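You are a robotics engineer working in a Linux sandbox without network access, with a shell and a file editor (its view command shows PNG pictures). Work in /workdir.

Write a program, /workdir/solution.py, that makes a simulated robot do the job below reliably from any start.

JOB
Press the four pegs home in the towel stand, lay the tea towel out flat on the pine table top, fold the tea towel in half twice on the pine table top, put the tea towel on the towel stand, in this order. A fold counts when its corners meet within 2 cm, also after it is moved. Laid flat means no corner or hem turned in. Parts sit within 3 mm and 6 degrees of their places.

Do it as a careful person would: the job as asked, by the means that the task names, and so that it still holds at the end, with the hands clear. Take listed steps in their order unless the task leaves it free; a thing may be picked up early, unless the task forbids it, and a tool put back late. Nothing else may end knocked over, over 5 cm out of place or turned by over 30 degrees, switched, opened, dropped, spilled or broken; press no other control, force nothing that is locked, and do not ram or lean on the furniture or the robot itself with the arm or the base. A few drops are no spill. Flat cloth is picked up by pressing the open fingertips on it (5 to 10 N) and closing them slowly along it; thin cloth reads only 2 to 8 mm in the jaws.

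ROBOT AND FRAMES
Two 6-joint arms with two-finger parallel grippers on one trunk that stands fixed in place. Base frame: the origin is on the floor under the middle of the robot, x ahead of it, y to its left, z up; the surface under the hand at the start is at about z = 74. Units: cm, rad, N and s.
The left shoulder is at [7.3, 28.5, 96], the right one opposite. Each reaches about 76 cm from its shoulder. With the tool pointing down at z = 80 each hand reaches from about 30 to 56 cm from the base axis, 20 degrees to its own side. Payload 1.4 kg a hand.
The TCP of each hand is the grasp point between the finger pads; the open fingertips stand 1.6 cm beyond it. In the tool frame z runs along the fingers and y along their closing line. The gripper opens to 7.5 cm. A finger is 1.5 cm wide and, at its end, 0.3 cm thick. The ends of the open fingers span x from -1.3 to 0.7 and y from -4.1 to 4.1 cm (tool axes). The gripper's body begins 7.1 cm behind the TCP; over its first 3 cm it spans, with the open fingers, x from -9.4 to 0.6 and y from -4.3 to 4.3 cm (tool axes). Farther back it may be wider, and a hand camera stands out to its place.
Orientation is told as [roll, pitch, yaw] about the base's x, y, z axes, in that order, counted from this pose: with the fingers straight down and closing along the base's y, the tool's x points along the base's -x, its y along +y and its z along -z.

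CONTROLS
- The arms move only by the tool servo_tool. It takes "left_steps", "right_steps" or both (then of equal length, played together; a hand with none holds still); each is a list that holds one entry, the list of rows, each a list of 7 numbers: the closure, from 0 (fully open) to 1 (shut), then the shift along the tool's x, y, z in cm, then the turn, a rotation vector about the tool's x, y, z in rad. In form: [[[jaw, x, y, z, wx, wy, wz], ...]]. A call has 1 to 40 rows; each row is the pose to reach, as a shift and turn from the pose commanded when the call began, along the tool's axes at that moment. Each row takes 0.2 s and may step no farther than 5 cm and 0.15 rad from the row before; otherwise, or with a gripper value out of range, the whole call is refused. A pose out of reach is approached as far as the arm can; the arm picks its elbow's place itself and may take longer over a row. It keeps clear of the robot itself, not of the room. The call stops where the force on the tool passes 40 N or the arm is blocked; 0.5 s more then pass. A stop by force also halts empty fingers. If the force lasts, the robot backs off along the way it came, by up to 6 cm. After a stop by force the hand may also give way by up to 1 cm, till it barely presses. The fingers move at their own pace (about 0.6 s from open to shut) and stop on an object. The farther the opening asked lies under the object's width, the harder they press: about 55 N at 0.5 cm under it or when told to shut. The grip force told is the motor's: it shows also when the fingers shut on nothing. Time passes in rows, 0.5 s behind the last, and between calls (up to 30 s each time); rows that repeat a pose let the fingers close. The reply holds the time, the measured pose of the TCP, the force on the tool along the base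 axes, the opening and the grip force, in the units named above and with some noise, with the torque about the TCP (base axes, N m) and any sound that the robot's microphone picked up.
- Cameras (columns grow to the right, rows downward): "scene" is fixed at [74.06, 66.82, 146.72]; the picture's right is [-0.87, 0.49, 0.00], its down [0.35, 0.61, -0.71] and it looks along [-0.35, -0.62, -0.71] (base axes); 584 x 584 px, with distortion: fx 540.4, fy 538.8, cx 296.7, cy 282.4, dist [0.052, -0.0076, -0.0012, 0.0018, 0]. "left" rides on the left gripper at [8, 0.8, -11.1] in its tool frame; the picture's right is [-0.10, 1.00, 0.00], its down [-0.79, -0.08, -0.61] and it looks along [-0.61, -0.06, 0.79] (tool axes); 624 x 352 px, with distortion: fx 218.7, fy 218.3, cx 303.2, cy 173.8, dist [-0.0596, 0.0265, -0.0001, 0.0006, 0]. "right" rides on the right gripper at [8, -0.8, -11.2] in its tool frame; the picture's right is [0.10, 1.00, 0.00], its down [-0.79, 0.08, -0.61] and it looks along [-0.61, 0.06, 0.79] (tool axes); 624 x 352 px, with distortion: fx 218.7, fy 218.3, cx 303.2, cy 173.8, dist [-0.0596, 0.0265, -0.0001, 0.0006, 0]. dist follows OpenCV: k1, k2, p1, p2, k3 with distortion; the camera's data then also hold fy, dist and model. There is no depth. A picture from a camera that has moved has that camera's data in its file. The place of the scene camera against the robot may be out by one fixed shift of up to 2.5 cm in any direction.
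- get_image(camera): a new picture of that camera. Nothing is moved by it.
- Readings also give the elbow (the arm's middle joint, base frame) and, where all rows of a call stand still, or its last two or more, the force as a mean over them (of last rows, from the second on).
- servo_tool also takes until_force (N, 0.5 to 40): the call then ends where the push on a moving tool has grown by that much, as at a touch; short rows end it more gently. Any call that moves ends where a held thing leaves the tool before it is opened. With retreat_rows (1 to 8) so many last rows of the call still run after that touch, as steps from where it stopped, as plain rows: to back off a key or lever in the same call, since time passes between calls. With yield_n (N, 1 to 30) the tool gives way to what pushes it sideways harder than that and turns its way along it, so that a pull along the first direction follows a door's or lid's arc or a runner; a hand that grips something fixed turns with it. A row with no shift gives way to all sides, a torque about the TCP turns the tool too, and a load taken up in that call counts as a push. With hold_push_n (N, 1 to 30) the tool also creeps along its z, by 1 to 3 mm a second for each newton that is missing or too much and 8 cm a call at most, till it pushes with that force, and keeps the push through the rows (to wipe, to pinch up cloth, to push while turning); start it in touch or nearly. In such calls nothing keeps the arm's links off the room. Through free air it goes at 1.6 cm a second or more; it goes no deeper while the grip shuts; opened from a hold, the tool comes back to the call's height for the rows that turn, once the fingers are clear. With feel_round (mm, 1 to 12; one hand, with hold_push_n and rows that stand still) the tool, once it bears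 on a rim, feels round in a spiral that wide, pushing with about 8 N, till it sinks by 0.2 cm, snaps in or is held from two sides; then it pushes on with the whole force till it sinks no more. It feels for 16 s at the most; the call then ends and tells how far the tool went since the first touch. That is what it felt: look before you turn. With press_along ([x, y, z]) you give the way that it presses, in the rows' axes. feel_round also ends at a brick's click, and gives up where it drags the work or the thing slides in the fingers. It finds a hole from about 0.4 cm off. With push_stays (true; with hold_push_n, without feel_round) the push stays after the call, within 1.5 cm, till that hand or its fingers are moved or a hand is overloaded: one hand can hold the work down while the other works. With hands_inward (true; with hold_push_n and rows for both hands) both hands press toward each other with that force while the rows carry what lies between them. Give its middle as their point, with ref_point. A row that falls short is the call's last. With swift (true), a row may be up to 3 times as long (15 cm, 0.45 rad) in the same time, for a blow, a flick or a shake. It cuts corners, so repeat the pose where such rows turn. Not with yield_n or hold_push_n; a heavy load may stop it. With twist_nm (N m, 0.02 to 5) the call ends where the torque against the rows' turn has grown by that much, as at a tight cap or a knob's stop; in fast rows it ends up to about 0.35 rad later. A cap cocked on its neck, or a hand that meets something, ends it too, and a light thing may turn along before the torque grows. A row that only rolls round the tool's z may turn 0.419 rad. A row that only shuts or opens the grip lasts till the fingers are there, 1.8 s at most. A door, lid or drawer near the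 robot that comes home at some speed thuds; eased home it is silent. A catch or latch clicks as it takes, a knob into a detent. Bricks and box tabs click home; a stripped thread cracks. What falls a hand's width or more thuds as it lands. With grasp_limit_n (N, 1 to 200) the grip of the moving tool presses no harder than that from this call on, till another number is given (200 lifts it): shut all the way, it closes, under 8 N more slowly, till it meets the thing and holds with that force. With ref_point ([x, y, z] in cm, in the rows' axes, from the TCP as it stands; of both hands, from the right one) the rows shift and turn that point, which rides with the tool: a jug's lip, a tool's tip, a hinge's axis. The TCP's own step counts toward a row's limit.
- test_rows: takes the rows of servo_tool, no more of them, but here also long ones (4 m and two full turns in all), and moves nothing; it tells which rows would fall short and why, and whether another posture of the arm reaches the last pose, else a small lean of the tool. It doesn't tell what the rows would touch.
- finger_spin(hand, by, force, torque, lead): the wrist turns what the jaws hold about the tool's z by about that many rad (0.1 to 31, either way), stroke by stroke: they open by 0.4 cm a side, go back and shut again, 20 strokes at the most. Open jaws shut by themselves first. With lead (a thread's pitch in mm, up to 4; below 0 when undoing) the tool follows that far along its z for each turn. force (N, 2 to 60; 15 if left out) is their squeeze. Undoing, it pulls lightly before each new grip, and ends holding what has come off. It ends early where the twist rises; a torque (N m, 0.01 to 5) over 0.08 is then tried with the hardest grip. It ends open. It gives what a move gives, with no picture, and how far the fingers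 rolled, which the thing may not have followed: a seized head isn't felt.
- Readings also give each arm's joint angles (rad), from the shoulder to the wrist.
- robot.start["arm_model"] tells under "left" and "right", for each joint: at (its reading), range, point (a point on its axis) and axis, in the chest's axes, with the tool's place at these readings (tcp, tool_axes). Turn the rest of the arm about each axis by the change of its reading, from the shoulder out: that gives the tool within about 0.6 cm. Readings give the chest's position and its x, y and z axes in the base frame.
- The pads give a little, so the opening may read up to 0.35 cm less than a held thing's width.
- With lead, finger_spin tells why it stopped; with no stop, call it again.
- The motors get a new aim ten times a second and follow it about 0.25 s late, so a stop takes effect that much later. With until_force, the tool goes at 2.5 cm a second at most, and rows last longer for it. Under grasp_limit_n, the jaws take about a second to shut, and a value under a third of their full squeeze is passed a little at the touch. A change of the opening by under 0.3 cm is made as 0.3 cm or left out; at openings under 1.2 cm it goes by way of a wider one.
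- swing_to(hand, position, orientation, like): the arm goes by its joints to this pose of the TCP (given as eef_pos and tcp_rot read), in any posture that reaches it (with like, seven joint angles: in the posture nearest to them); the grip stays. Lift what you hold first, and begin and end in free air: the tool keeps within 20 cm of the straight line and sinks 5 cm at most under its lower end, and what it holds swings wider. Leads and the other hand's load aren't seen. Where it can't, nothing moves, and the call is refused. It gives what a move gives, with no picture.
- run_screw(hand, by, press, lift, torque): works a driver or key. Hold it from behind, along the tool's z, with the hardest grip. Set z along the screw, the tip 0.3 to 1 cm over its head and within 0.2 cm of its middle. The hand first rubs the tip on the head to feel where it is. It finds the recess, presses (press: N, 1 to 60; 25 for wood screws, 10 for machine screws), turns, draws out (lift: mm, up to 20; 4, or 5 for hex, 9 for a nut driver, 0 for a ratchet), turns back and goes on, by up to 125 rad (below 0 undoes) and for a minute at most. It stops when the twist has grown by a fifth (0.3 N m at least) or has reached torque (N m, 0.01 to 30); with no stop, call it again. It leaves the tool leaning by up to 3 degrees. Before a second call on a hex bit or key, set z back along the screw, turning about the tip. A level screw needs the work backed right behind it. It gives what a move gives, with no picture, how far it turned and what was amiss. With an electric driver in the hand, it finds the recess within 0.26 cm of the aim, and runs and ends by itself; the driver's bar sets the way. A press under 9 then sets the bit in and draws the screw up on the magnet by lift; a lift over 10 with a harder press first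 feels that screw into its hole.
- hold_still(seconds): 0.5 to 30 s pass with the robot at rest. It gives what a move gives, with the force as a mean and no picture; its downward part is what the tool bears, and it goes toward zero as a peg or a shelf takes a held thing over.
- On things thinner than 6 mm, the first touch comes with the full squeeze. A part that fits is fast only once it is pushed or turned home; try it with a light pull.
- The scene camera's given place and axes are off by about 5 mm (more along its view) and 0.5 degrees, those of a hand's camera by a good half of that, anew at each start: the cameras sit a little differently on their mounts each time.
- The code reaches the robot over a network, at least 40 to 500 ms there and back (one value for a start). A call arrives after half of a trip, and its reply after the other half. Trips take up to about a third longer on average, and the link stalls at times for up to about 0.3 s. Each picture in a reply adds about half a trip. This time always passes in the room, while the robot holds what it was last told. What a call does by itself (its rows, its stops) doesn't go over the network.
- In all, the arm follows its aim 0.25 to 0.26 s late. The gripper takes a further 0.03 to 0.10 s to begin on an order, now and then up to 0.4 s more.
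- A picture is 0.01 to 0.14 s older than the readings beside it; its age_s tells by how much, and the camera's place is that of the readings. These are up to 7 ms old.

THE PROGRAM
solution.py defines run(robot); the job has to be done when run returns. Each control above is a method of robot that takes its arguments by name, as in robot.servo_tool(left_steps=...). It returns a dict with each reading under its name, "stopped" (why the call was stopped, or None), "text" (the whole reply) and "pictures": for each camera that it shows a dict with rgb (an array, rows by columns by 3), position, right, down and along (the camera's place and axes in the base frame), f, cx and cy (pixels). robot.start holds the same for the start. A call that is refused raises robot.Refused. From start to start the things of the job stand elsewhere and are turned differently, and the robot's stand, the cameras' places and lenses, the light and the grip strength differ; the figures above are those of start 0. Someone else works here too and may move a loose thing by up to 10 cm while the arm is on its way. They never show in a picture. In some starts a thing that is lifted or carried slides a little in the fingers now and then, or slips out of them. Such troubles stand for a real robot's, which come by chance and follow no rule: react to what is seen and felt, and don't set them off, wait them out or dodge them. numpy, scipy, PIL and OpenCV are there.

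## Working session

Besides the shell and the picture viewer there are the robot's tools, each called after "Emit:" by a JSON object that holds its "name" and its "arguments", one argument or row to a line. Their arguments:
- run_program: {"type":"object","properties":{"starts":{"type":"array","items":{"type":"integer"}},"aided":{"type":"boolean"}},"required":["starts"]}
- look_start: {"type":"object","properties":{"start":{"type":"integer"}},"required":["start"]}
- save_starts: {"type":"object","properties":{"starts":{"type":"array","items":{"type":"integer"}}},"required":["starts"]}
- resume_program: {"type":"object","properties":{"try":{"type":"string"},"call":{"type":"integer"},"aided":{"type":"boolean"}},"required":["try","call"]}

Start 0 reads:
clock: 0.0
left_eef_pos: [27.34, 1.57, 96.01]
left_tcp_rot: [-0.002, -0.007, -0.004]
left_wrist_force: [-0.4, 0.4, 0.7]
left_wrist_torque: [-0.01, 0.01, -0.01]
left_gripper_width: 7.5
left_finger_force: 0.1
left_joint angles: [0.838, 0.428, 0.0, 1.381, 1.326, 1.576, 0.834]
left_elbow: [14.71, 20.39, 119.99]
right_eef_pos: [32.91, -26.32, 99.57]
right_tcp_rot: [0.005, -0.002, -0.002]
right_wrist_force: [0.8, 0.2, 0.1]
right_wrist_torque: [0.01, 0.0, -0.01]
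right_gripper_width: 7.5
right_finger_force: 0.0
right_joint angles: [0.113, 0.164, 0.0, 1.585, 1.391, 1.566, 0.115]
right_elbow: [12.3, -29.29, 121.99]
chest position: [-0.0, -0.01, 96.0]
chest axes: [[1.0, -0.0004, 0.0], [0.0004, 1.0, 0.0], [0.0, 0.0, 1.0]]
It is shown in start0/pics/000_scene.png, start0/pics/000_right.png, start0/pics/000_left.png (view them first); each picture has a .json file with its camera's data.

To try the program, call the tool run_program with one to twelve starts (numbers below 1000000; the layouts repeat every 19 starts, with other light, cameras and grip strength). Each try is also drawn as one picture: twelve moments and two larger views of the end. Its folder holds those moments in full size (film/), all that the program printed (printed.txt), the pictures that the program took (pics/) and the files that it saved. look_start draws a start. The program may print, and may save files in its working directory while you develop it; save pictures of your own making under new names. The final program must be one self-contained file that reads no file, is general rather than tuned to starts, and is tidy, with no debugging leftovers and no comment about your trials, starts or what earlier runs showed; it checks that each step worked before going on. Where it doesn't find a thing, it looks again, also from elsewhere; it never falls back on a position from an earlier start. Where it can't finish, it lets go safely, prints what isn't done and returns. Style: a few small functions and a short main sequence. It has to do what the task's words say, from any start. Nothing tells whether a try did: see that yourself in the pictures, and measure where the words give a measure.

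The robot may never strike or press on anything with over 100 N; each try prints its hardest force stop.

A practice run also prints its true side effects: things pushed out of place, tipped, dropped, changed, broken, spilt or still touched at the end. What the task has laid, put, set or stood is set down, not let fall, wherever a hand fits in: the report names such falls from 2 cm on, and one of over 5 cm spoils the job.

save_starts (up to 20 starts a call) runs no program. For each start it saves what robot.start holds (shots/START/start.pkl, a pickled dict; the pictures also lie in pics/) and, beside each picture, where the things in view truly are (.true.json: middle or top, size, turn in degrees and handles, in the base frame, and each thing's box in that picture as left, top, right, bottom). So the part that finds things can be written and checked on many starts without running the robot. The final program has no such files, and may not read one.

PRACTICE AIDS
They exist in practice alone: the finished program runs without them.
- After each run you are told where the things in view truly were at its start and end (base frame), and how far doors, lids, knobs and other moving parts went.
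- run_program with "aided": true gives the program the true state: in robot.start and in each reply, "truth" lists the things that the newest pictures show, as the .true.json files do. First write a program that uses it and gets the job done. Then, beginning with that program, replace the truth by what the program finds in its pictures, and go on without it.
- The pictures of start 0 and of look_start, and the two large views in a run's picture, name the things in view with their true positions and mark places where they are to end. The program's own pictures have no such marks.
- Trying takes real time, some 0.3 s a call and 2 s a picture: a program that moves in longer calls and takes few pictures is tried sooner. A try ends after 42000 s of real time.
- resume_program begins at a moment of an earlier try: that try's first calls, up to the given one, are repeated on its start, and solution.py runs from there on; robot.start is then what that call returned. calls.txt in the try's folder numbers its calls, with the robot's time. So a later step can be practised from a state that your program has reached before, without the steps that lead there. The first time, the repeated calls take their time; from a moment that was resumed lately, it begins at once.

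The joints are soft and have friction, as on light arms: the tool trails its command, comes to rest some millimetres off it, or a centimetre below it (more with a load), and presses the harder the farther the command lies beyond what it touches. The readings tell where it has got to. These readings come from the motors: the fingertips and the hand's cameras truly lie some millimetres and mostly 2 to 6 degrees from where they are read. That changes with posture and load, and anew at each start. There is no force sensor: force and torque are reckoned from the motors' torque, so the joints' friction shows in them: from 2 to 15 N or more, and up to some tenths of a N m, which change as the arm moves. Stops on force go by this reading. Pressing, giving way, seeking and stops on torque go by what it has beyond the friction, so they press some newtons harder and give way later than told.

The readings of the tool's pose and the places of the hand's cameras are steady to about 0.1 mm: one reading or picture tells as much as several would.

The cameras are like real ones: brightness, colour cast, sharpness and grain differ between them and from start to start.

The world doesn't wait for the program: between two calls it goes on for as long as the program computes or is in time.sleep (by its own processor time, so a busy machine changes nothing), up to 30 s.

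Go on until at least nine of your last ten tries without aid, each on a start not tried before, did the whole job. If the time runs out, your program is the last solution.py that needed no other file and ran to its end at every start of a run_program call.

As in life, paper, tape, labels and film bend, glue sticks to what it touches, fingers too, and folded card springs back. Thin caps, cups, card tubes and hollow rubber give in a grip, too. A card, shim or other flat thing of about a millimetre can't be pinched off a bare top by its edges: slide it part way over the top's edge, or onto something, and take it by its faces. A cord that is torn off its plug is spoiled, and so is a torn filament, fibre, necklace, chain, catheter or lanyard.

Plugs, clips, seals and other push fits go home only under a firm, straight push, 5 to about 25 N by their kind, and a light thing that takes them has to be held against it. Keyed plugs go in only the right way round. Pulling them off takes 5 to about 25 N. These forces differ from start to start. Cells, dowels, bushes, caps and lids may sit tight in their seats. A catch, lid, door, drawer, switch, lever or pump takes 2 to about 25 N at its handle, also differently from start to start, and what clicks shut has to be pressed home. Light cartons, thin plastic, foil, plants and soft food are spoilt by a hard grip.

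```bash
cd /workdir; ls -laR . | head -50; cat start0/pics/*.json; nproc; free -g; python3 -V
```

```text
.:
total 16
drwxr-xr-x  4 agent agent 4096 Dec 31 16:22 .
drwxr-xr-x 22 root  root  4096 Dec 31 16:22 ..
drwxr-xr-x  2 agent agent 4096 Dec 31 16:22 pics
drwxr-xr-x  3 agent agent 4096 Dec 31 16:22 start0

./pics:
total 8
drwxr-xr-x 2 agent agent 4096 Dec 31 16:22 .
drwxr-xr-x 4 agent agent 4096 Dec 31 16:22 ..

./start0:
total 12
drwxr-xr-x 3 agent agent 4096 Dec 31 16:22 .
drwxr-xr-x 4 agent agent 4096 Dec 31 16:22 ..
drwxr-xr-x 2 agent agent 4096 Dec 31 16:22 pics

./start0/pics:
total 1120
drwxr-xr-x 2 agent agent   4096 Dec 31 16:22 .
drwxr-xr-x 3 agent agent   4096 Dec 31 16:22 ..
-rw-r--r-- 1 agent agent    276 Jan  1  1970 000_left.json
-rw-r--r-- 1 agent agent 336114 Jan  1  1970 000_left.png
-rw-r--r-- 1 agent agent    275 Jan  1  1970 000_right.json
-rw-r--r-- 1 agent agent 274812 Jan  1  1970 000_right.png
-rw-r--r-- 1 agent agent    273 Jan  1  1970 000_scene.json
-rw-r--r-- 1 agent agent 505409 Jan  1  1970 000_scene.png
{"position": [19.21, 2.38, 107.12], "right": [0.1013, 0.9949, -0.0011], "down": [0.7816, -0.0789, 0.6188], "along": [0.6155, -0.0637, -0.7856], "f": 218.7, "cx": 303.2, "cy": 173.8, "fy": 218.3, "dist": [-0.0596, 0.0265, -0.0001, 0.0006, 0], "model": "radial", "age_s": 0.091}{"position": [24.84, -27.12, 110.66], "right": [-0.0949, 0.9955, 0.0058], "down": [0.786, 0.0713, 0.6141], "along": [0.6108, 0.0627, -0.7893], "f": 218.7, "cx": 303.2, "cy": 173.8, "fy": 218.3, "dist": [-0.0596, 0.0265, -0.0001, 0.0006, 0], "model": "radial", "age_s": 0.091}{"position": [74.06, 66.82, 146.72], "right": [-0.8706, 0.492, 0.0], "down": [0.3472, 0.6143, -0.7086], "along": [-0.3486, -0.6169, -0.7056], "f": 540.4, "cx": 296.7, "cy": 282.4, "fy": 538.8, "dist":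 [0.052, -0.0076, -0.0012, 0.0018, 0], "model": "radial", "age_s": 0.093}2
               total        used        free      shared  buff/cache   available
Mem:               3           0           3           0           0           3
Swap:              0           0           0
Python 3.13.15
```

View /workdir/start0/pics/000_scene.png

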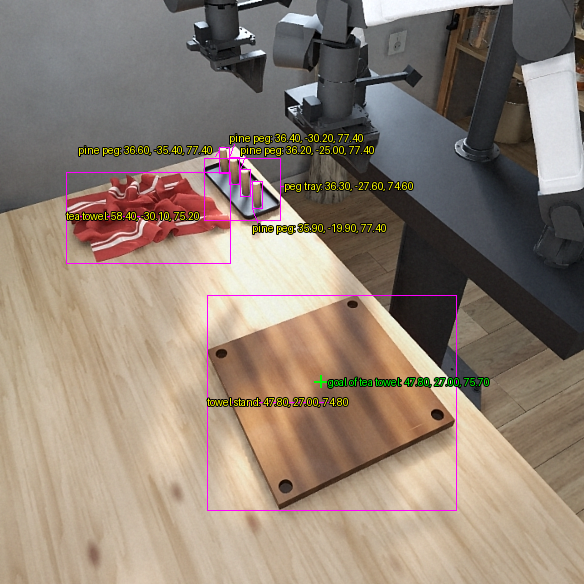

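View /workdir/start0/pics/000_right.png

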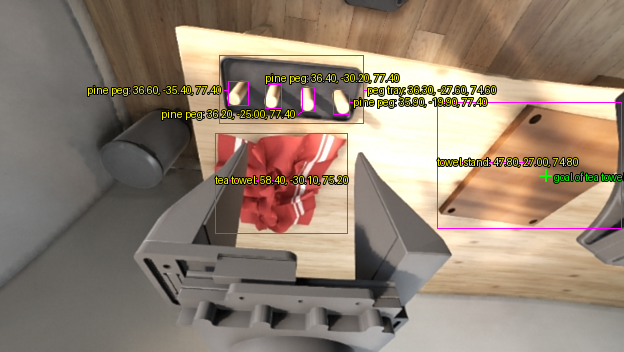

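View /workdir/start0/pics/000_left.png

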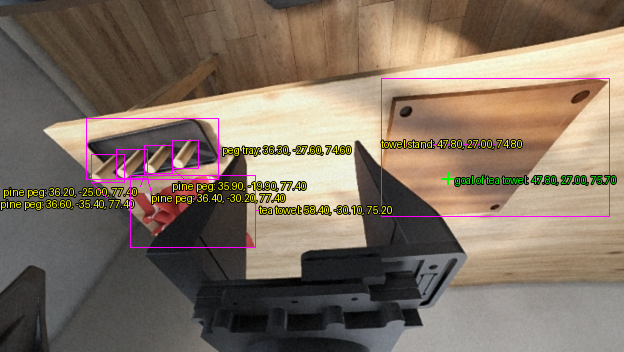

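Emit:
{"name": "save_starts", "arguments": {
  "starts": [0,1,2,3,4,5,6,7,8,9,10,11,12,13,14,15,16,17,18]
}}

```text
shots/0: start.pkl, pics/000_scene.true.json, pics/000_right.true.json, pics/000_left.true.json
shots/1: start.pkl, pics/000_scene.true.json, pics/000_right.true.json, pics/000_left.true.json
shots/2: start.pkl, pics/000_scene.true.json, pics/000_right.true.json, pics/000_left.true.json
shots/3: start.pkl, pics/000_scene.true.json, pics/000_right.true.json, pics/000_left.true.json
shots/4: start.pkl, pics/000_scene.true.json, pics/000_right.true.json, pics/000_left.true.json
shots/5: start.pkl, pics/000_scene.true.json, pics/000_right.true.json, pics/000_left.true.json
shots/6: start.pkl, pics/000_scene.true.json, pics/000_right.true.json, pics/000_left.true.json
shots/7: start.pkl, pics/000_scene.true.json, pics/000_right.true.json, pics/000_left.true.json
shots/8: start.pkl, pics/000_scene.true.json, pics/000_right.true.json, pics/000_left.true.json
shots/9: start.pkl, pics/000_scene.true.json, pics/000_right.true.json, pics/000_left.true.json
shots/10: start.pkl, pics/000_scene.true.json, pics/000_right.true.json, pics/000_left.true.json
shots/11: start.pkl, pics/000_scene.true.json, pics/000_right.true.json, pics/000_left.true.json
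shots/12: start.pkl, pics/000_scene.true.json, pics/000_right.true.json, pics/000_left.true.json
shots/13: start.pkl, pics/000_scene.true.json, pics/000_right.true.json, pics/000_left.true.json
shots/14: start.pkl, pics/000_scene.true.json, pics/000_right.true.json, pics/000_left.true.json
shots/15: start.pkl, pics/000_scene.true.json, pics/000_right.true.json, pics/000_left.true.json
shots/16: start.pkl, pics/000_scene.true.json, pics/000_right.true.json, pics/000_left.true.json
shots/17: start.pkl, pics/000_scene.true.json, pics/000_right.true.json, pics/000_left.true.json
shots/18: start.pkl, pics/000_scene.true.json, pics/000_right.true.json, pics/000_left.true.json
```

```bash
cd /workdir; ls -R shots/0; cat shots/0/pics/000_scene.true.json; python3 -c "
import pickle
d=pickle.load(open('shots/0/start.pkl','rb'))
for k,v in d.items():
    if k=='pictures':
        for c,p in v.items():
            print(c,{a:(b.shape if a=='rgb' else b) for a,b in p.items()})
    else: print(k,v)
"; pip list 2>/dev/null
```

```text
shots/0:
pics
start.pkl

shots/0/pics:
000_left.json
000_left.png
000_left.true.json
000_right.json
000_right.png
000_right.true.json
000_scene.json
000_scene.png
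000_scene.true.json
{"time_s": 0.0, "things": [{"name": "towel stand", "centre": [47.8, 27.0, 74.8], "size": [28.0, 28.0, 1.7], "yaw": -93.0, "tilt": 0, "foot_top_z": [74.0, 75.7], "box": [207, 295, 456, 510]}, {"name": "pine peg", "centre": [35.9, -19.9, 77.4], "size": [1.8, 1.8, 6.0], "yaw": -88.0, "tilt": 0, "foot_top_z": [74.4, 80.4], "box": [252, 181, 262, 208]}, {"name": "pine peg", "centre": [36.2, -25.0, 77.4], "size": [1.8, 1.8, 6.0], "yaw": -88.0, "tilt": 0, "foot_top_z": [74.4, 80.4], "box": [240, 169, 250, 196]}, {"name": "pine peg", "centre": [36.4, -30.2, 77.4], "size": [1.8, 1.8, 6.0], "yaw": -88.0, "tilt": 0, "foot_top_z": [74.4, 80.4], "box": [229, 157, 239, 184]}, {"name": "pine peg", "centre": [36.6, -35.4, 77.4], "size": [1.8, 1.8, 6.0], "yaw": -88.0, "tilt": 0, "foot_top_z": [74.4, 80.4], "box": [219, 147, 229, 173]}, {"name": "tea towel", "centre": [58.4, -30.1, 75.2], "corners": [[71.2, -42.8, 74.1], [70.9, -19.5, 74.1], [44.1, -16.2, 74.1], [46.0, -40.5, 74.1]], "top_z": 78.5, "own_corners": [[44.1, -16.2, 74.1], [46.0, -40.5, 74.1], [71.2, -42.8, 74.1], [70.9, -19.5, 74.1]], "lies_open": 0.48, "box": [66, 172, 230, 263]}, {"name": "pine table top", "top": [69.5, 40.0, 74.0], "size": [168.0, 79.0], "yaw": -90.0}, {"name": "towel stand", "top": [47.8, 27.0, 75.7], "size": [27.0, 27.0], "yaw": -93.0}, {"name": "peg tray", "centre": [36.3, -27.6, 74.6], "size": [22.0, 9.0, 1.2], "yaw": -88.0, "tilt": 0, "foot_top_z": [74.0, 75.2], "box": [204, 158, 280, 220]}]}stopped None
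text clock: 0.0
left_eef_pos: [27.34, 1.57, 96.01]
left_tcp_rot: [-0.002, -0.007, -0.004]
left_wrist_force: [-0.4, 0.4, 0.7]
left_wrist_torque: [-0.01, 0.01, -0.01]
left_gripper_width: 7.5
left_finger_force: 0.1
left_joint angles: [0.838, 0.428, 0.0, 1.381, 1.326, 1.576, 0.834]
left_elbow: [14.71, 20.39, 119.99]
right_eef_pos: [32.91, -26.32, 99.57]
right_tcp_rot: [0.005, -0.002, -0.002]
right_wrist_force: [0.8, 0.2, 0.1]
right_wrist_torque: [0.01, 0.0, -0.01]
right_gripper_width: 7.5
right_finger_force: 0.0
right_joint angles: [0.113, 0.164, 0.0, 1.585, 1.391, 1.566, 0.115]
right_elbow: [12.3, -29.29, 121.99]
chest position: [-0.0, -0.01, 96.0]
chest axes: [[1.0, -0.0004, 0.0], [0.0004, 1.0, 0.0], [0.0, 0.0, 1.0]]
clock 0.0
left_eef_pos [27.34, 1.57, 96.01]
left_tcp_rot [-0.002, -0.007, -0.004]
left_wrist_force [-0.4, 0.4, 0.7]
left_wrist_torque [-0.01, 0.01, -0.01]
left_gripper_width 7.5
left_finger_force 0.1
left_joint angles [0.838, 0.428, 0.0, 1.381, 1.326, 1.576, 0.834]
left_elbow [14.71, 20.39, 119.99]
right_eef_pos [32.91, -26.32, 99.57]
right_tcp_rot [0.005, -0.002, -0.002]
right_wrist_force [0.8, 0.2, 0.1]
right_wrist_torque [0.01, 0.0, -0.01]
right_gripper_width 7.5
right_finger_force 0.0
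right_joint angles [0.113, 0.164, 0.0, 1.585, 1.391, 1.566, 0.115]
right_elbow [12.3, -29.29, 121.99]
chest position [-0.0, -0.01, 96.0]
chest axes [[1.0, -0.0004, 0.0], [0.0004, 1.0, 0.0], [0.0, 0.0, 1.0]]
scene {'position': array([ 74.06,  66.82, 146.72]), 'right': array([-0.8706,  0.492 ,  0.    ]), 'down': array([ 0.3472,  0.6143, -0.7086]), 'along': array([-0.3486, -0.6169, -0.7056]), 'f': 540.4, 'cx': 296.7, 'cy': 282.4, 'fy': 538.8, 'dist': array([ 0.052 , -0.0076, -0.0012,  0.0018,  0.    ]), 'model': 'radial', 'age_s': 0.093, 'rgb': (584, 584, 3)}
right {'position': array([ 24.84, -27.12, 110.66]), 'right': array([-0.0949,  0.9955,  0.0058]), 'down': array([0.786 , 0.0713, 0.6141]), 'along': array([ 0.6108,  0.0627, -0.7893]), 'f': 218.7, 'cx': 303.2, 'cy': 173.8, 'fy': 218.3, 'dist': array([-0.0596,  0.0265, -0.0001,  0.0006,  0.    ]), 'model': 'radial', 'age_s': 0.091, 'rgb': (352, 624, 3)}
left {'position': array([ 19.21,   2.38, 107.12]), 'right': array([ 0.1013,  0.9949, -0.0011]), 'down': array([ 0.7816, -0.0789,  0.6188]), 'along': array([ 0.6155, -0.0637, -0.7856]), 'f': 218.7, 'cx': 303.2, 'cy': 173.8, 'fy': 218.3, 'dist': array([-0.0596,  0.0265, -0.0001,  0.0006,  0.    ]), 'model': 'radial', 'age_s': 0.091, 'rgb': (352, 624, 3)}
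arm_model {'left': {'at': [0.83706, 0.42848, 0.0, 1.38003, 1.32662, 1.57551, 0.83357], 'range': [[-2.58309, 3.01942], [-1.53589, 2.05949], [0.0, 0.0], [0.03491, 3.05433], [-1.53589, 1.53589], [0.03491, 3.10669], [-2.05949, 2.05949]], 'point': [[6.0, 30.0, -4.09], [7.34, 28.51, 0.0], [7.34, 28.51, 0.0], [14.68, 20.37, 24.01], [31.58, 1.64, 24.08], [34.25, -1.33, 16.7], [31.64, 1.6, 13.15]], 'axis': [[0.0, 0.0, -1.0], [0.7426, 0.6697, 0.0], [0.0, 0.0, 0.0], [0.7426, 0.6697, 0.0], [0.7426, 0.6697, 0.0], [0.6697, -0.7426, 0.0065], [-0.0078, 0.0016, 1.0]], 'slides': [False, False, False, False, False, False, False], 'tcp': [27.34, 1.59, 0.01], 'tool_axes': [[-1.0, 0.0033, -0.0078], [0.0034, 1.0, -0.0016], [0.0078, -0.0016, -1.0]]}, 'right': {'at': [0.1138, 0.16389, 0.0, 1.58528, 1.3905, 1.56504, 0.11572], 'range': [[-2.58309, 3.01942], [-1.53589, 2.05949], [0.0, 0.0], [0.03491, 3.05433], [-1.53589, 1.53589], [0.03491, 3.10669], [-2.05949, 2.05949]], 'point': [[6.0, -30.0, -4.09], [7.99, -29.77, 0.0], [7.99, -29.77, 0.0], [12.27, -29.28, 26.05], [37.28, -26.42, 27.61], [41.22, -25.98, 20.21], [37.3, -26.4, 16.68]], 'axis': [[0.0, 0.0, 1.0], [-0.1135, 0.9935, 0.0], [0.0, 0.0, 0.0], [-0.1135, 0.9935, 0.0], [-0.1135, 0.9935, 0.0], [-0.9935, -0.1135, -0.0021], [0.0014, 0.006, -1.0]], 'slides': [False, False, False, False, False, False, False], 'tcp': [32.92, -26.32, 3.57], 'tool_axes': [[-1.0, 0.002, -0.0014], [0.002, 1.0, 0.006], [0.0014, 0.006, -1.0]]}}
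```

```bash
cd /workdir; python3 -m pip list 2>/dev/null; python3 -c "
import numpy, scipy, cv2, PIL; print(numpy.__version__, scipy.__version__, cv2.__version__, PIL.__version__)"; which gcc g++ cc; python3 -c "
import json,pickle,numpy as np
for s in range(19):
    t=json.load(open(f'shots/{s}/pics/000_scene.true.json'))['things']
    d=pickle.load(open(f'shots/{s}/start.pkl','rb'))
    print('---',s, d['left_eef_pos'],d['right_eef_pos'],d['chest position'],d['scene']['position'],d['scene']['along'], d['scene']['f'])
    for x in t:
        print('   ',{k:v for k,v in x.items() if k not in ('box','tilt','corners')})
"
```

```text
2.3.5 1.16.1 4.12.0 12.3.0which: no gcc in (/usr/local/sbin:/usr/local/bin:/usr/sbin:/usr/bin:/sbin:/bin)
which: no g++ in (/usr/local/sbin:/usr/local/bin:/usr/sbin:/usr/bin:/sbin:/bin)
which: no cc in (/usr/local/sbin:/usr/local/bin:/usr/sbin:/usr/bin:/sbin:/bin)
Traceback (most recent call last):
  File "<string>", line 6, in <module>
    print('---',s, d['left_eef_pos'],d['right_eef_pos'],d['chest position'],d['scene']['position'],d['scene']['along'], d['scene']['f'])
                                                                            ~^^^^^^^^^
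KeyError: 'scene'
```

```bash
cd /workdir; mkdir -p view; python3 -c "
import pickle,numpy as np,cv2
ims=[pickle.load(open(f'shots/{s}/start.pkl','rb'))['scene']['rgb'] for s in range(19)]
for k in range(0,19,6):
    g=[i.copy() for i in ims[k:k+6]]
    for j,i in enumerate(g): cv2.putText(i,str(k+j),(10,30),0,1,(255,255,0),2)
    while len(g)<6: g.append(np.zeros_like(g[0]))
    m=np.vstack([np.hstack(g[:3]),np.hstack(g[3:])])
    cv2.imwrite(f'view/scenes{k}.png',m[...,::-1])
"
```

```text
Traceback (most recent call last):
  File "<string>", line 3, in <module>
    ims=[pickle.load(open(f'shots/{s}/start.pkl','rb'))['scene']['rgb'] for s in range(19)]
         ~~~~~~~~~~~~~~~~~~~~~~~~~~~~~~~~~~~~~~~~~~~~~~^^^^^^^^^
KeyError: 'scene'
```

```bash
cd /workdir; python3 -c "
import json,pickle,numpy as np
for s in range(19):
    t=json.load(open(f'shots/{s}/pics/000_scene.true.json'))['things']
    d=pickle.load(open(f'shots/{s}/start.pkl','rb'))
    c=d['pictures']['scene']
    print('---',s, d['left_eef_pos'],d['right_eef_pos'],d['chest position'],c['position'],c['along'], c['f'])
    for x in t:
        print('   ',*[v for k,v in x.items() if k not in ('box','tilt','corners')])
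"
```

```text
--- 0 [27.34, 1.57, 96.01] [32.91, -26.32, 99.57] [-0.0, -0.01, 96.0] [ 74.06  66.82 146.72] [-0.3486 -0.6169 -0.7056] 540.4
    towel stand [47.8, 27.0, 74.8] [28.0, 28.0, 1.7] -93.0 [74.0, 75.7]
    pine peg [35.9, -19.9, 77.4] [1.8, 1.8, 6.0] -88.0 [74.4, 80.4]
    pine peg [36.2, -25.0, 77.4] [1.8, 1.8, 6.0] -88.0 [74.4, 80.4]
    pine peg [36.4, -30.2, 77.4] [1.8, 1.8, 6.0] -88.0 [74.4, 80.4]
    pine peg [36.6, -35.4, 77.4] [1.8, 1.8, 6.0] -88.0 [74.4, 80.4]
    tea towel [58.4, -30.1, 75.2] 78.5 [[44.1, -16.2, 74.1], [46.0, -40.5, 74.1], [71.2, -42.8, 74.1], [70.9, -19.5, 74.1]] 0.48
    pine table top [69.5, 40.0, 74.0] [168.0, 79.0] -90.0
    towel stand [47.8, 27.0, 75.7] [27.0, 27.0] -93.0
    peg tray [36.3, -27.6, 74.6] [22.0, 9.0, 1.2] -88.0 [74.0, 75.2]
--- 1 [27.47, 3.47, 98.45] [28.06, -18.18, 100.67] [-0.01, 0.01, 95.98] [ 90.85 -67.27 140.9 ] [-0.5094  0.6475 -0.5668] 518.9
    towel stand [51.6, 34.0, 74.8] [28.0, 28.0, 1.7] -111.0 [74.0, 75.7]
    pine peg [37.6, -23.8, 77.4] [1.8, 1.8, 6.0] -94.0 [74.4, 80.4]
    pine peg [37.2, -29.0, 77.4] [1.8, 1.8, 6.0] -94.0 [74.4, 80.4]
    pine peg [36.9, -34.2, 77.4] [1.8, 1.8, 6.0] -94.0 [74.4, 80.4]
    pine peg [36.5, -39.4, 77.4] [1.8, 1.8, 6.0] -94.0 [74.4, 80.4]
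    tea towel [58.4, -30.1, 75.2] 78.5 [[44.1, -16.2, 74.1], [46.0, -40.5, 74.1], [71.2, -42.8, 74.1], [70.9, -19.5, 74.1]] 0.48
    pine table top [69.5, 40.0, 74.0] [168.0, 79.0] -90.0
    towel stand [51.6, 34.0, 75.7] [27.0, 27.0] -111.0
    peg tray [37.1, -31.6, 74.6] [22.0, 9.0, 1.2] -94.0 [74.0, 75.2]
--- 2 [26.82, 6.33, 95.96] [33.05, -21.6, 95.95] [-0.01, -0.01, 95.99] [ 75.82 -78.78 190.84] [-0.2845  0.5792 -0.7639] 758.4
    towel stand [49.7, 41.4, 74.8] [28.0, 28.0, 1.7] -82.0 [74.0, 75.7]
    pine peg [37.3, -19.6, 77.4] [1.8, 1.8, 6.0] -95.0 [74.4, 80.4]
    pine peg [36.9, -24.8, 77.4] [1.8, 1.8, 6.0] -95.0 [74.4, 80.4]
    pine peg [36.5, -30.0, 77.4] [1.8, 1.8, 6.0] -95.0 [74.4, 80.4]
    pine peg [36.0, -35.2, 77.4] [1.8, 1.8, 6.0] -95.0 [74.4, 80.4]
    tea towel [58.4, -30.1, 75.2] 78.5 [[44.1, -16.2, 74.1], [46.0, -40.5, 74.1], [71.2, -42.8, 74.1], [70.9, -19.5, 74.1]] 0.48
    pine table top [69.5, 40.0, 74.0] [168.0, 79.0] -90.0
    towel stand [49.7, 41.4, 75.7] [27.0, 27.0] -82.0
    peg tray [36.7, -27.4, 74.6] [22.0, 9.0, 1.2] -95.0 [74.0, 75.2]
--- 3 [27.37, 1.31, 96.0] [28.9, -26.98, 100.25] [0.0, -0.01, 95.98] [ 67.44  74.91 159.36] [-0.2315 -0.5887 -0.7745] 488.5
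    towel stand [51.1, 34.1, 74.8] [28.0, 28.0, 1.7] -65.0 [74.0, 75.7]
    pine peg [35.9, -23.3, 77.4] [1.8, 1.8, 6.0] -89.0 [74.4, 80.4]
    pine peg [36.0, -28.5, 77.4] [1.8, 1.8, 6.0] -89.0 [74.4, 80.4]
    pine peg [36.1, -33.7, 77.4] [1.8, 1.8, 6.0] -89.0 [74.4, 80.4]
    pine peg [36.2, -38.9, 77.4] [1.8, 1.8, 6.0] -89.0 [74.4, 80.4]
    tea towel [58.4, -30.0, 75.2] 78.5 [[44.1, -16.1, 74.1], [46.0, -40.4, 74.1], [71.2, -42.7, 74.1], [70.9, -19.5, 74.1]] 0.48
    pine table top [69.5, 40.0, 74.0] [168.0, 79.0] -90.0
    towel stand [51.1, 34.1, 75.7] [27.0, 27.0] -65.0
    peg tray [36.1, -31.1, 74.6] [22.0, 9.0, 1.2] -89.0 [74.0, 75.2]
--- 4 [27.03, 4.09, 95.97] [34.13, -29.99, 99.27] [0.0, -0.02, 95.97] [ 94.33  28.16 168.38] [-0.4597 -0.2432 -0.8541] 564.4
    towel stand [52.1, 24.2, 74.8] [28.0, 28.0, 1.7] -116.0 [74.0, 75.7]
    pine peg [36.4, -20.9, 77.4] [1.8, 1.8, 6.0] -86.0 [74.4, 80.4]
    pine peg [36.8, -26.1, 77.4] [1.8, 1.8, 6.0] -86.0 [74.4, 80.4]
    pine peg [37.2, -31.3, 77.4] [1.8, 1.8, 6.0] -86.0 [74.4, 80.4]
    pine peg [37.5, -36.5, 77.4] [1.8, 1.8, 6.0] -86.0 [74.4, 80.4]
    tea towel [58.4, -30.1, 75.2] 78.5 [[44.1, -16.2, 74.1], [46.0, -40.5, 74.1], [71.2, -42.8, 74.1], [70.9, -19.5, 74.1]] 0.48
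    pine table top [69.5, 40.0, 74.0] [168.0, 79.0] -90.0
    towel stand [52.1, 24.2, 75.7] [27.0, 27.0] -116.0
    peg tray [37.0, -28.7, 74.6] [22.0, 9.0, 1.2] -86.0 [74.0, 75.2]
--- 5 [27.62, 1.6, 95.99] [35.51, -29.33, 95.93] [0.01, 0.0, 96.0] [ 95.95 -30.1  167.28] [-0.5352  0.3136 -0.7843] 467.8
    towel stand [49.5, 34.2, 74.8] [28.0, 28.0, 1.7] -69.0 [74.0, 75.7]
    pine peg [38.3, -23.5, 77.4] [1.8, 1.8, 6.0] -93.0 [74.4, 80.4]
    pine peg [38.0, -28.7, 77.4] [1.8, 1.8, 6.0] -93.0 [74.4, 80.4]
    pine peg [37.7, -33.9, 77.4] [1.8, 1.8, 6.0] -93.0 [74.4, 80.4]
    pine peg [37.4, -39.1, 77.4] [1.8, 1.8, 6.0] -93.0 [74.4, 80.4]
    tea towel [58.4, -30.1, 75.2] 78.5 [[44.1, -16.2, 74.1], [46.0, -40.5, 74.1], [71.2, -42.8, 74.1], [70.9, -19.5, 74.1]] 0.48
    pine table top [69.5, 40.0, 74.0] [168.0, 79.0] -90.0
    towel stand [49.5, 34.2, 75.7] [27.0, 27.0] -69.0
    peg tray [37.8, -31.3, 74.6] [22.0, 9.0, 1.2] -93.0 [74.0, 75.2]
--- 6 [32.54, 8.33, 95.95] [31.7, -28.25, 95.96] [0.0, 0.0, 96.0] [ 94.25  42.54 163.31] [-0.4932 -0.3168 -0.8102] 539.5
    towel stand [50.0, 33.9, 74.8] [28.0, 28.0, 1.7] -97.0 [74.0, 75.7]
    pine peg [35.8, -19.5, 77.4] [1.8, 1.8, 6.0] -89.0 [74.4, 80.4]
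    pine peg [35.9, -24.7, 77.4] [1.8, 1.8, 6.0] -89.0 [74.4, 80.4]
    pine peg [36.0, -29.9, 77.4] [1.8, 1.8, 6.0] -89.0 [74.4, 80.4]
    pine peg [36.0, -35.1, 77.4] [1.8, 1.8, 6.0] -89.0 [74.4, 80.4]
    tea towel [58.4, -30.1, 75.2] 78.5 [[44.1, -16.2, 74.1], [46.0, -40.5, 74.1], [71.2, -42.8, 74.1], [70.9, -19.5, 74.1]] 0.48
    pine table top [69.5, 40.0, 74.0] [168.0, 79.0] -90.0
    towel stand [50.0, 33.9, 75.7] [27.0, 27.0] -97.0
    peg tray [35.9, -27.3, 74.6] [22.0, 9.0, 1.2] -89.0 [74.0, 75.2]
--- 7 [26.84, 5.54, 95.96] [31.16, -23.79, 99.19] [0.01, -0.01, 96.01] [ 78.66  57.25 172.12] [-0.3475 -0.368  -0.8625] 485.5
    towel stand [48.9, 41.0, 74.8] [28.0, 28.0, 1.7] -74.0 [74.0, 75.7]
    pine peg [37.4, -23.5, 77.4] [1.8, 1.8, 6.0] -94.0 [74.4, 80.4]
    pine peg [37.1, -28.7, 77.4] [1.8, 1.8, 6.0] -94.0 [74.4, 80.4]
    pine peg [36.8, -33.9, 77.4] [1.8, 1.8, 6.0] -94.0 [74.4, 80.4]
    pine peg [36.5, -39.1, 77.4] [1.8, 1.8, 6.0] -94.0 [74.4, 80.4]
    tea towel [58.4, -30.1, 75.2] 78.5 [[44.1, -16.2, 74.1], [46.0, -40.5, 74.1], [71.2, -42.8, 74.1], [70.9, -19.5, 74.1]] 0.48
    pine table top [69.5, 40.0, 74.0] [168.0, 79.0] -90.0
    towel stand [48.9, 41.0, 75.7] [27.0, 27.0] -74.0
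    peg tray [37.0, -31.3, 74.6] [22.0, 9.0, 1.2] -94.0 [74.0, 75.2]
--- 8 [27.41, 2.0, 96.02] [29.59, -26.08, 100.34] [-0.01, 0.0, 95.99] [ 84.78  54.57 162.09] [-0.4123 -0.4132 -0.812 ] 517.7
    towel stand [50.2, 30.3, 74.8] [28.0, 28.0, 1.7] -72.0 [74.0, 75.7]
    pine peg [37.4, -20.1, 77.4] [1.8, 1.8, 6.0] -91.0 [74.4, 80.4]
    pine peg [37.3, -25.3, 77.4] [1.8, 1.8, 6.0] -91.0 [74.4, 80.4]
    pine peg [37.3, -30.5, 77.4] [1.8, 1.8, 6.0] -91.0 [74.4, 80.4]
    pine peg [37.2, -35.7, 77.4] [1.8, 1.8, 6.0] -91.0 [74.4, 80.4]
    tea towel [58.4, -30.1, 75.2] 78.5 [[44.1, -16.2, 74.1], [46.0, -40.5, 74.1], [71.2, -42.8, 74.1], [70.9, -19.5, 74.1]] 0.48
    pine table top [69.5, 40.0, 74.0] [168.0, 79.0] -90.0
    towel stand [50.2, 30.3, 75.7] [27.0, 27.0] -72.0
    peg tray [37.3, -27.9, 74.6] [22.0, 9.0, 1.2] -91.0 [74.0, 75.2]
--- 9 [27.0, 5.01, 95.97] [37.05, -23.68, 95.91] [0.0, 0.02, 96.01] [ 86.59  42.5  169.43] [-0.4226 -0.2922 -0.8579] 520.2
    towel stand [50.0, 35.6, 74.8] [28.0, 28.0, 1.7] -95.0 [74.0, 75.7]
    pine peg [37.8, -24.1, 77.4] [1.8, 1.8, 6.0] -89.0 [74.4, 80.4]
    pine peg [37.9, -29.3, 77.4] [1.8, 1.8, 6.0] -89.0 [74.4, 80.4]
    pine peg [38.0, -34.5, 77.4] [1.8, 1.8, 6.0] -89.0 [74.4, 80.4]
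    pine peg [38.1, -39.7, 77.4] [1.8, 1.8, 6.0] -89.0 [74.4, 80.4]
    tea towel [58.4, -30.1, 75.2] 78.5 [[44.1, -16.2, 74.1], [46.0, -40.5, 74.1], [71.2, -42.8, 74.1], [70.9, -19.5, 74.1]] 0.48
    pine table top [69.5, 40.0, 74.0] [168.0, 79.0] -90.0
    towel stand [50.0, 35.6, 75.7] [27.0, 27.0] -95.0
    peg tray [37.9, -31.9, 74.6] [22.0, 9.0, 1.2] -89.0 [74.0, 75.2]
--- 10 [26.67, 5.81, 98.42] [27.98, -18.29, 102.39] [0.0, -0.0, 96.0] [ 80.28 -50.34 164.46] [-0.4078  0.4768 -0.7787] 525.8
    towel stand [51.4, 29.5, 74.8] [28.0, 28.0, 1.7] -75.0 [74.0, 75.7]
    pine peg [36.8, -19.6, 77.4] [1.8, 1.8, 6.0] -87.0 [74.4, 80.4]
    pine peg [37.1, -24.8, 77.4] [1.8, 1.8, 6.0] -87.0 [74.4, 80.4]
    pine peg [37.3, -30.0, 77.4] [1.8, 1.8, 6.0] -87.0 [74.4, 80.4]
    pine peg [37.6, -35.2, 77.4] [1.8, 1.8, 6.0] -87.0 [74.4, 80.4]
    tea towel [58.4, -30.1, 75.2] 78.5 [[44.1, -16.2, 74.1], [46.0, -40.5, 74.1], [71.2, -42.8, 74.1], [70.9, -19.5, 74.1]] 0.48
    pine table top [69.5, 40.0, 74.0] [168.0, 79.0] -90.0
    towel stand [51.4, 29.5, 75.7] [27.0, 27.0] -75.0
    peg tray [37.2, -27.4, 74.6] [22.0, 9.0, 1.2] -87.0 [74.0, 75.2]
--- 11 [26.4, 6.67, 100.98] [30.39, -25.58, 95.96] [-0.0, -0.0, 95.98] [ 76.01 -74.38 141.14] [-0.4011  0.7128 -0.5753] 562.2
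    towel stand [51.5, 37.4, 74.8] [28.0, 28.0, 1.7] -100.0 [74.0, 75.7]
    pine peg [36.8, -21.0, 77.4] [1.8, 1.8, 6.0] -94.0 [74.4, 80.4]
    pine peg [36.4, -26.2, 77.4] [1.8, 1.8, 6.0] -94.0 [74.4, 80.4]
    pine peg [36.1, -31.4, 77.4] [1.8, 1.8, 6.0] -94.0 [74.4, 80.4]
    pine peg [35.8, -36.5, 77.4] [1.8, 1.8, 6.0] -94.0 [74.4, 80.4]
    tea towel [58.4, -30.1, 75.2] 78.5 [[44.1, -16.2, 74.1], [46.0, -40.5, 74.1], [71.2, -42.8, 74.1], [70.9, -19.5, 74.1]] 0.48
    pine table top [69.5, 40.0, 74.0] [168.0, 79.0] -90.0
    towel stand [51.5, 37.4, 75.7] [27.0, 27.0] -100.0
    peg tray [36.3, -28.8, 74.6] [22.0, 9.0, 1.2] -94.0 [74.0, 75.2]
--- 12 [26.98, 3.86, 100.28] [31.99, -23.23, 95.96] [-0.01, -0.01, 95.99] [ 94.07 -84.24 178.95] [-0.3967  0.6179 -0.6788] 730.2
    towel stand [51.6, 34.6, 74.8] [28.0, 28.0, 1.7] -71.0 [74.0, 75.7]
    pine peg [36.3, -24.1, 77.4] [1.8, 1.8, 6.0] -87.0 [74.4, 80.4]
    pine peg [36.5, -29.3, 77.4] [1.8, 1.8, 6.0] -87.0 [74.4, 80.4]
    pine peg [36.7, -34.5, 77.4] [1.8, 1.8, 6.0] -87.0 [74.4, 80.4]
    pine peg [37.0, -39.7, 77.4] [1.8, 1.8, 6.0] -87.0 [74.4, 80.4]
    tea towel [58.4, -30.1, 75.2] 78.5 [[44.1, -16.2, 74.1], [46.0, -40.5, 74.1], [71.2, -42.8, 74.1], [70.9, -19.5, 74.1]] 0.48
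    pine table top [69.5, 40.0, 74.0] [168.0, 79.0] -90.0
    towel stand [51.6, 34.6, 75.7] [27.0, 27.0] -71.0
    peg tray [36.6, -31.9, 74.6] [22.0, 9.0, 1.2] -87.0 [74.0, 75.2]
--- 13 [26.8, 5.28, 96.01] [30.46, -25.04, 100.28] [-0.0, 0.0, 96.0] [ 60.19  61.2  165.88] [-0.1598 -0.5334 -0.8306] 493.1
    towel stand [51.1, 26.8, 74.8] [28.0, 28.0, 1.7] -111.0 [74.0, 75.7]
    pine peg [37.1, -19.8, 77.4] [1.8, 1.8, 6.0] -92.0 [74.4, 80.4]
    pine peg [36.9, -25.0, 77.4] [1.8, 1.8, 6.0] -92.0 [74.4, 80.4]
    pine peg [36.7, -30.2, 77.4] [1.8, 1.8, 6.0] -92.0 [74.4, 80.4]
    pine peg [36.5, -35.4, 77.4] [1.8, 1.8, 6.0] -92.0 [74.4, 80.4]
    tea towel [58.4, -30.1, 75.2] 78.5 [[44.1, -16.2, 74.1], [46.0, -40.5, 74.1], [71.2, -42.8, 74.1], [70.9, -19.5, 74.1]] 0.48
    pine table top [69.5, 40.0, 74.0] [168.0, 79.0] -90.0
    towel stand [51.1, 26.8, 75.7] [27.0, 27.0] -111.0
    peg tray [36.8, -27.6, 74.6] [22.0, 9.0, 1.2] -92.0 [74.0, 75.2]
--- 14 [27.41, 0.84, 96.0] [35.76, -33.2, 95.92] [0.0, 0.01, 96.0] [ 43.76  95.39 184.83] [ 0.0313 -0.6746 -0.7375] 764.3
    towel stand [52.2, 27.8, 74.8] [28.0, 28.0, 1.7] -106.0 [74.0, 75.7]
    pine peg [36.8, -23.6, 77.4] [1.8, 1.8, 6.0] -91.0 [74.4, 80.4]
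    pine peg [36.7, -28.8, 77.4] [1.8, 1.8, 6.0] -91.0 [74.4, 80.4]
    pine peg [36.6, -34.0, 77.4] [1.8, 1.8, 6.0] -91.0 [74.4, 80.4]
    pine peg [36.5, -39.2, 77.4] [1.8, 1.8, 6.0] -91.0 [74.4, 80.4]
    tea towel [58.4, -30.1, 75.2] 78.5 [[44.1, -16.2, 74.1], [46.0, -40.5, 74.1], [71.2, -42.8, 74.1], [70.9, -19.5, 74.1]] 0.48
    pine table top [69.5, 40.0, 74.0] [168.0, 79.0] -90.0
    towel stand [52.2, 27.8, 75.7] [27.0, 27.0] -106.0
    peg tray [36.6, -31.4, 74.6] [22.0, 9.0, 1.2] -91.0 [74.0, 75.2]
--- 15 [26.43, 6.49, 95.96] [33.08, -20.84, 95.96] [0.01, -0.01, 96.0] [ 48.05  68.42 174.2 ] [-0.0265 -0.5232 -0.8518] 478.2
    towel stand [51.7, 41.1, 74.8] [28.0, 28.0, 1.7] -104.0 [74.0, 75.7]
    pine peg [36.8, -19.1, 77.4] [1.8, 1.8, 6.0] -89.0 [74.4, 80.4]
    pine peg [36.9, -24.3, 77.4] [1.8, 1.8, 6.0] -89.0 [74.4, 80.4]
    pine peg [36.9, -29.5, 77.4] [1.8, 1.8, 6.0] -89.0 [74.4, 80.4]
    pine peg [37.0, -34.7, 77.4] [1.8, 1.8, 6.0] -89.0 [74.4, 80.4]
    tea towel [58.4, -30.1, 75.2] 78.5 [[44.1, -16.2, 74.1], [46.0, -40.5, 74.1], [71.2, -42.8, 74.1], [70.9, -19.5, 74.1]] 0.48
    pine table top [69.5, 40.0, 74.0] [168.0, 79.0] -90.0
    towel stand [51.7, 41.1, 75.7] [27.0, 27.0] -104.0
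    peg tray [36.9, -26.9, 74.6] [22.0, 9.0, 1.2] -89.0 [74.0, 75.2]
--- 16 [27.36, 1.56, 96.0] [30.37, -25.17, 95.96] [0.01, -0.01, 96.01] [ 59.91  75.68 160.92] [-0.175  -0.5945 -0.7848] 481.4
    towel stand [49.5, 39.2, 74.8] [28.0, 28.0, 1.7] -81.0 [74.0, 75.7]
    pine peg [36.6, -23.7, 77.4] [1.8, 1.8, 6.0] -91.0 [74.4, 80.4]
    pine peg [36.5, -28.9, 77.4] [1.8, 1.8, 6.0] -91.0 [74.4, 80.4]
    pine peg [36.4, -34.1, 77.4] [1.8, 1.8, 6.0] -91.0 [74.4, 80.4]
    pine peg [36.3, -39.3, 77.4] [1.8, 1.8, 6.0] -91.0 [74.4, 80.4]
    tea towel [58.4, -30.1, 75.2] 78.5 [[44.1, -16.2, 74.1], [46.0, -40.5, 74.1], [71.2, -42.8, 74.1], [70.9, -19.5, 74.1]] 0.48
    pine table top [69.5, 40.0, 74.0] [168.0, 79.0] -90.0
    towel stand [49.5, 39.2, 75.7] [27.0, 27.0] -81.0
    peg tray [36.4, -31.5, 74.6] [22.0, 9.0, 1.2] -91.0 [74.0, 75.2]
--- 17 [26.83, 5.96, 100.0] [33.69, -30.57, 99.23] [-0.0, 0.01, 96.0] [ 84.36  54.21 165.14] [-0.4107 -0.3829 -0.8275] 517.3
    towel stand [49.2, 34.2, 74.8] [28.0, 28.0, 1.7] -74.0 [74.0, 75.7]
    pine peg [37.0, -23.4, 77.4] [1.8, 1.8, 6.0] -89.0 [74.4, 80.4]
    pine peg [37.1, -28.6, 77.4] [1.8, 1.8, 6.0] -89.0 [74.4, 80.4]
    pine peg [37.1, -33.8, 77.4] [1.8, 1.8, 6.0] -89.0 [74.4, 80.4]
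    pine peg [37.2, -39.0, 77.4] [1.8, 1.8, 6.0] -89.0 [74.4, 80.4]
    tea towel [58.4, -30.1, 75.2] 78.5 [[44.1, -16.2, 74.1], [46.0, -40.5, 74.1], [71.2, -42.8, 74.1], [70.9, -19.5, 74.1]] 0.48
    pine table top [69.5, 40.0, 74.0] [168.0, 79.0] -90.0
    towel stand [49.2, 34.2, 75.7] [27.0, 27.0] -74.0
    peg tray [37.1, -31.2, 74.6] [22.0, 9.0, 1.2] -89.0 [74.0, 75.2]
--- 18 [27.35, 2.15, 95.98] [32.14, -23.08, 95.95] [-0.01, -0.01, 96.01] [ 55.4  -80.98 141.54] [-0.1773  0.7887 -0.5887] 614.7
    towel stand [51.1, 36.0, 74.8] [28.0, 28.0, 1.7] -68.0 [74.0, 75.7]
    pine peg [37.5, -20.9, 77.4] [1.8, 1.8, 6.0] -89.0 [74.4, 80.4]
    pine peg [37.6, -26.1, 77.4] [1.8, 1.8, 6.0] -89.0 [74.4, 80.4]
    pine peg [37.7, -31.3, 77.4] [1.8, 1.8, 6.0] -89.0 [74.4, 80.4]
    pine peg [37.8, -36.5, 77.4] [1.8, 1.8, 6.0] -89.0 [74.4, 80.4]
    tea towel [58.4, -30.1, 75.2] 78.5 [[44.1, -16.2, 74.1], [46.0, -40.5, 74.1], [71.2, -42.8, 74.1], [70.9, -19.5, 74.1]] 0.48
    pine table top [69.5, 40.0, 74.0] [168.0, 79.0] -90.0
    towel stand [51.1, 36.0, 75.7] [27.0, 27.0] -68.0
    peg tray [37.7, -28.7, 74.6] [22.0, 9.0, 1.2] -89.0 [74.0, 75.2]
```

```bash
cd /workdir; mkdir -p view; python3 -c "
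import pickle,numpy as np,cv2
ims=[pickle.load(open(f'shots/{s}/start.pkl','rb'))['pictures']['scene']['rgb'] for s in range(19)]
print([i.shape for i in ims])
for k in range(0,19,6):
    g=[i.copy() for i in ims[k:k+6]]
    for j,i in enumerate(g): cv2.putText(i,str(k+j),(10,30),0,1,(255,255,0),2)
    while len(g)<6: g.append(np.zeros_like(g[0]))
    m=np.vstack([np.hstack(g[:3]),np.hstack(g[3:])])
    cv2.imwrite(f'view/scenes{k}.png',m[...,::-1])
"
```

```text
[(584, 584, 3), (584, 584, 3), (584, 584, 3), (584, 584, 3), (584, 584, 3), (584, 584, 3), (584, 584, 3), (584, 584, 3), (584, 584, 3), (584, 584, 3), (584, 584, 3), (584, 584, 3), (584, 584, 3), (584, 584, 3), (584, 584, 3), (584, 584, 3), (584, 584, 3), (584, 584, 3), (584, 584, 3)]
```

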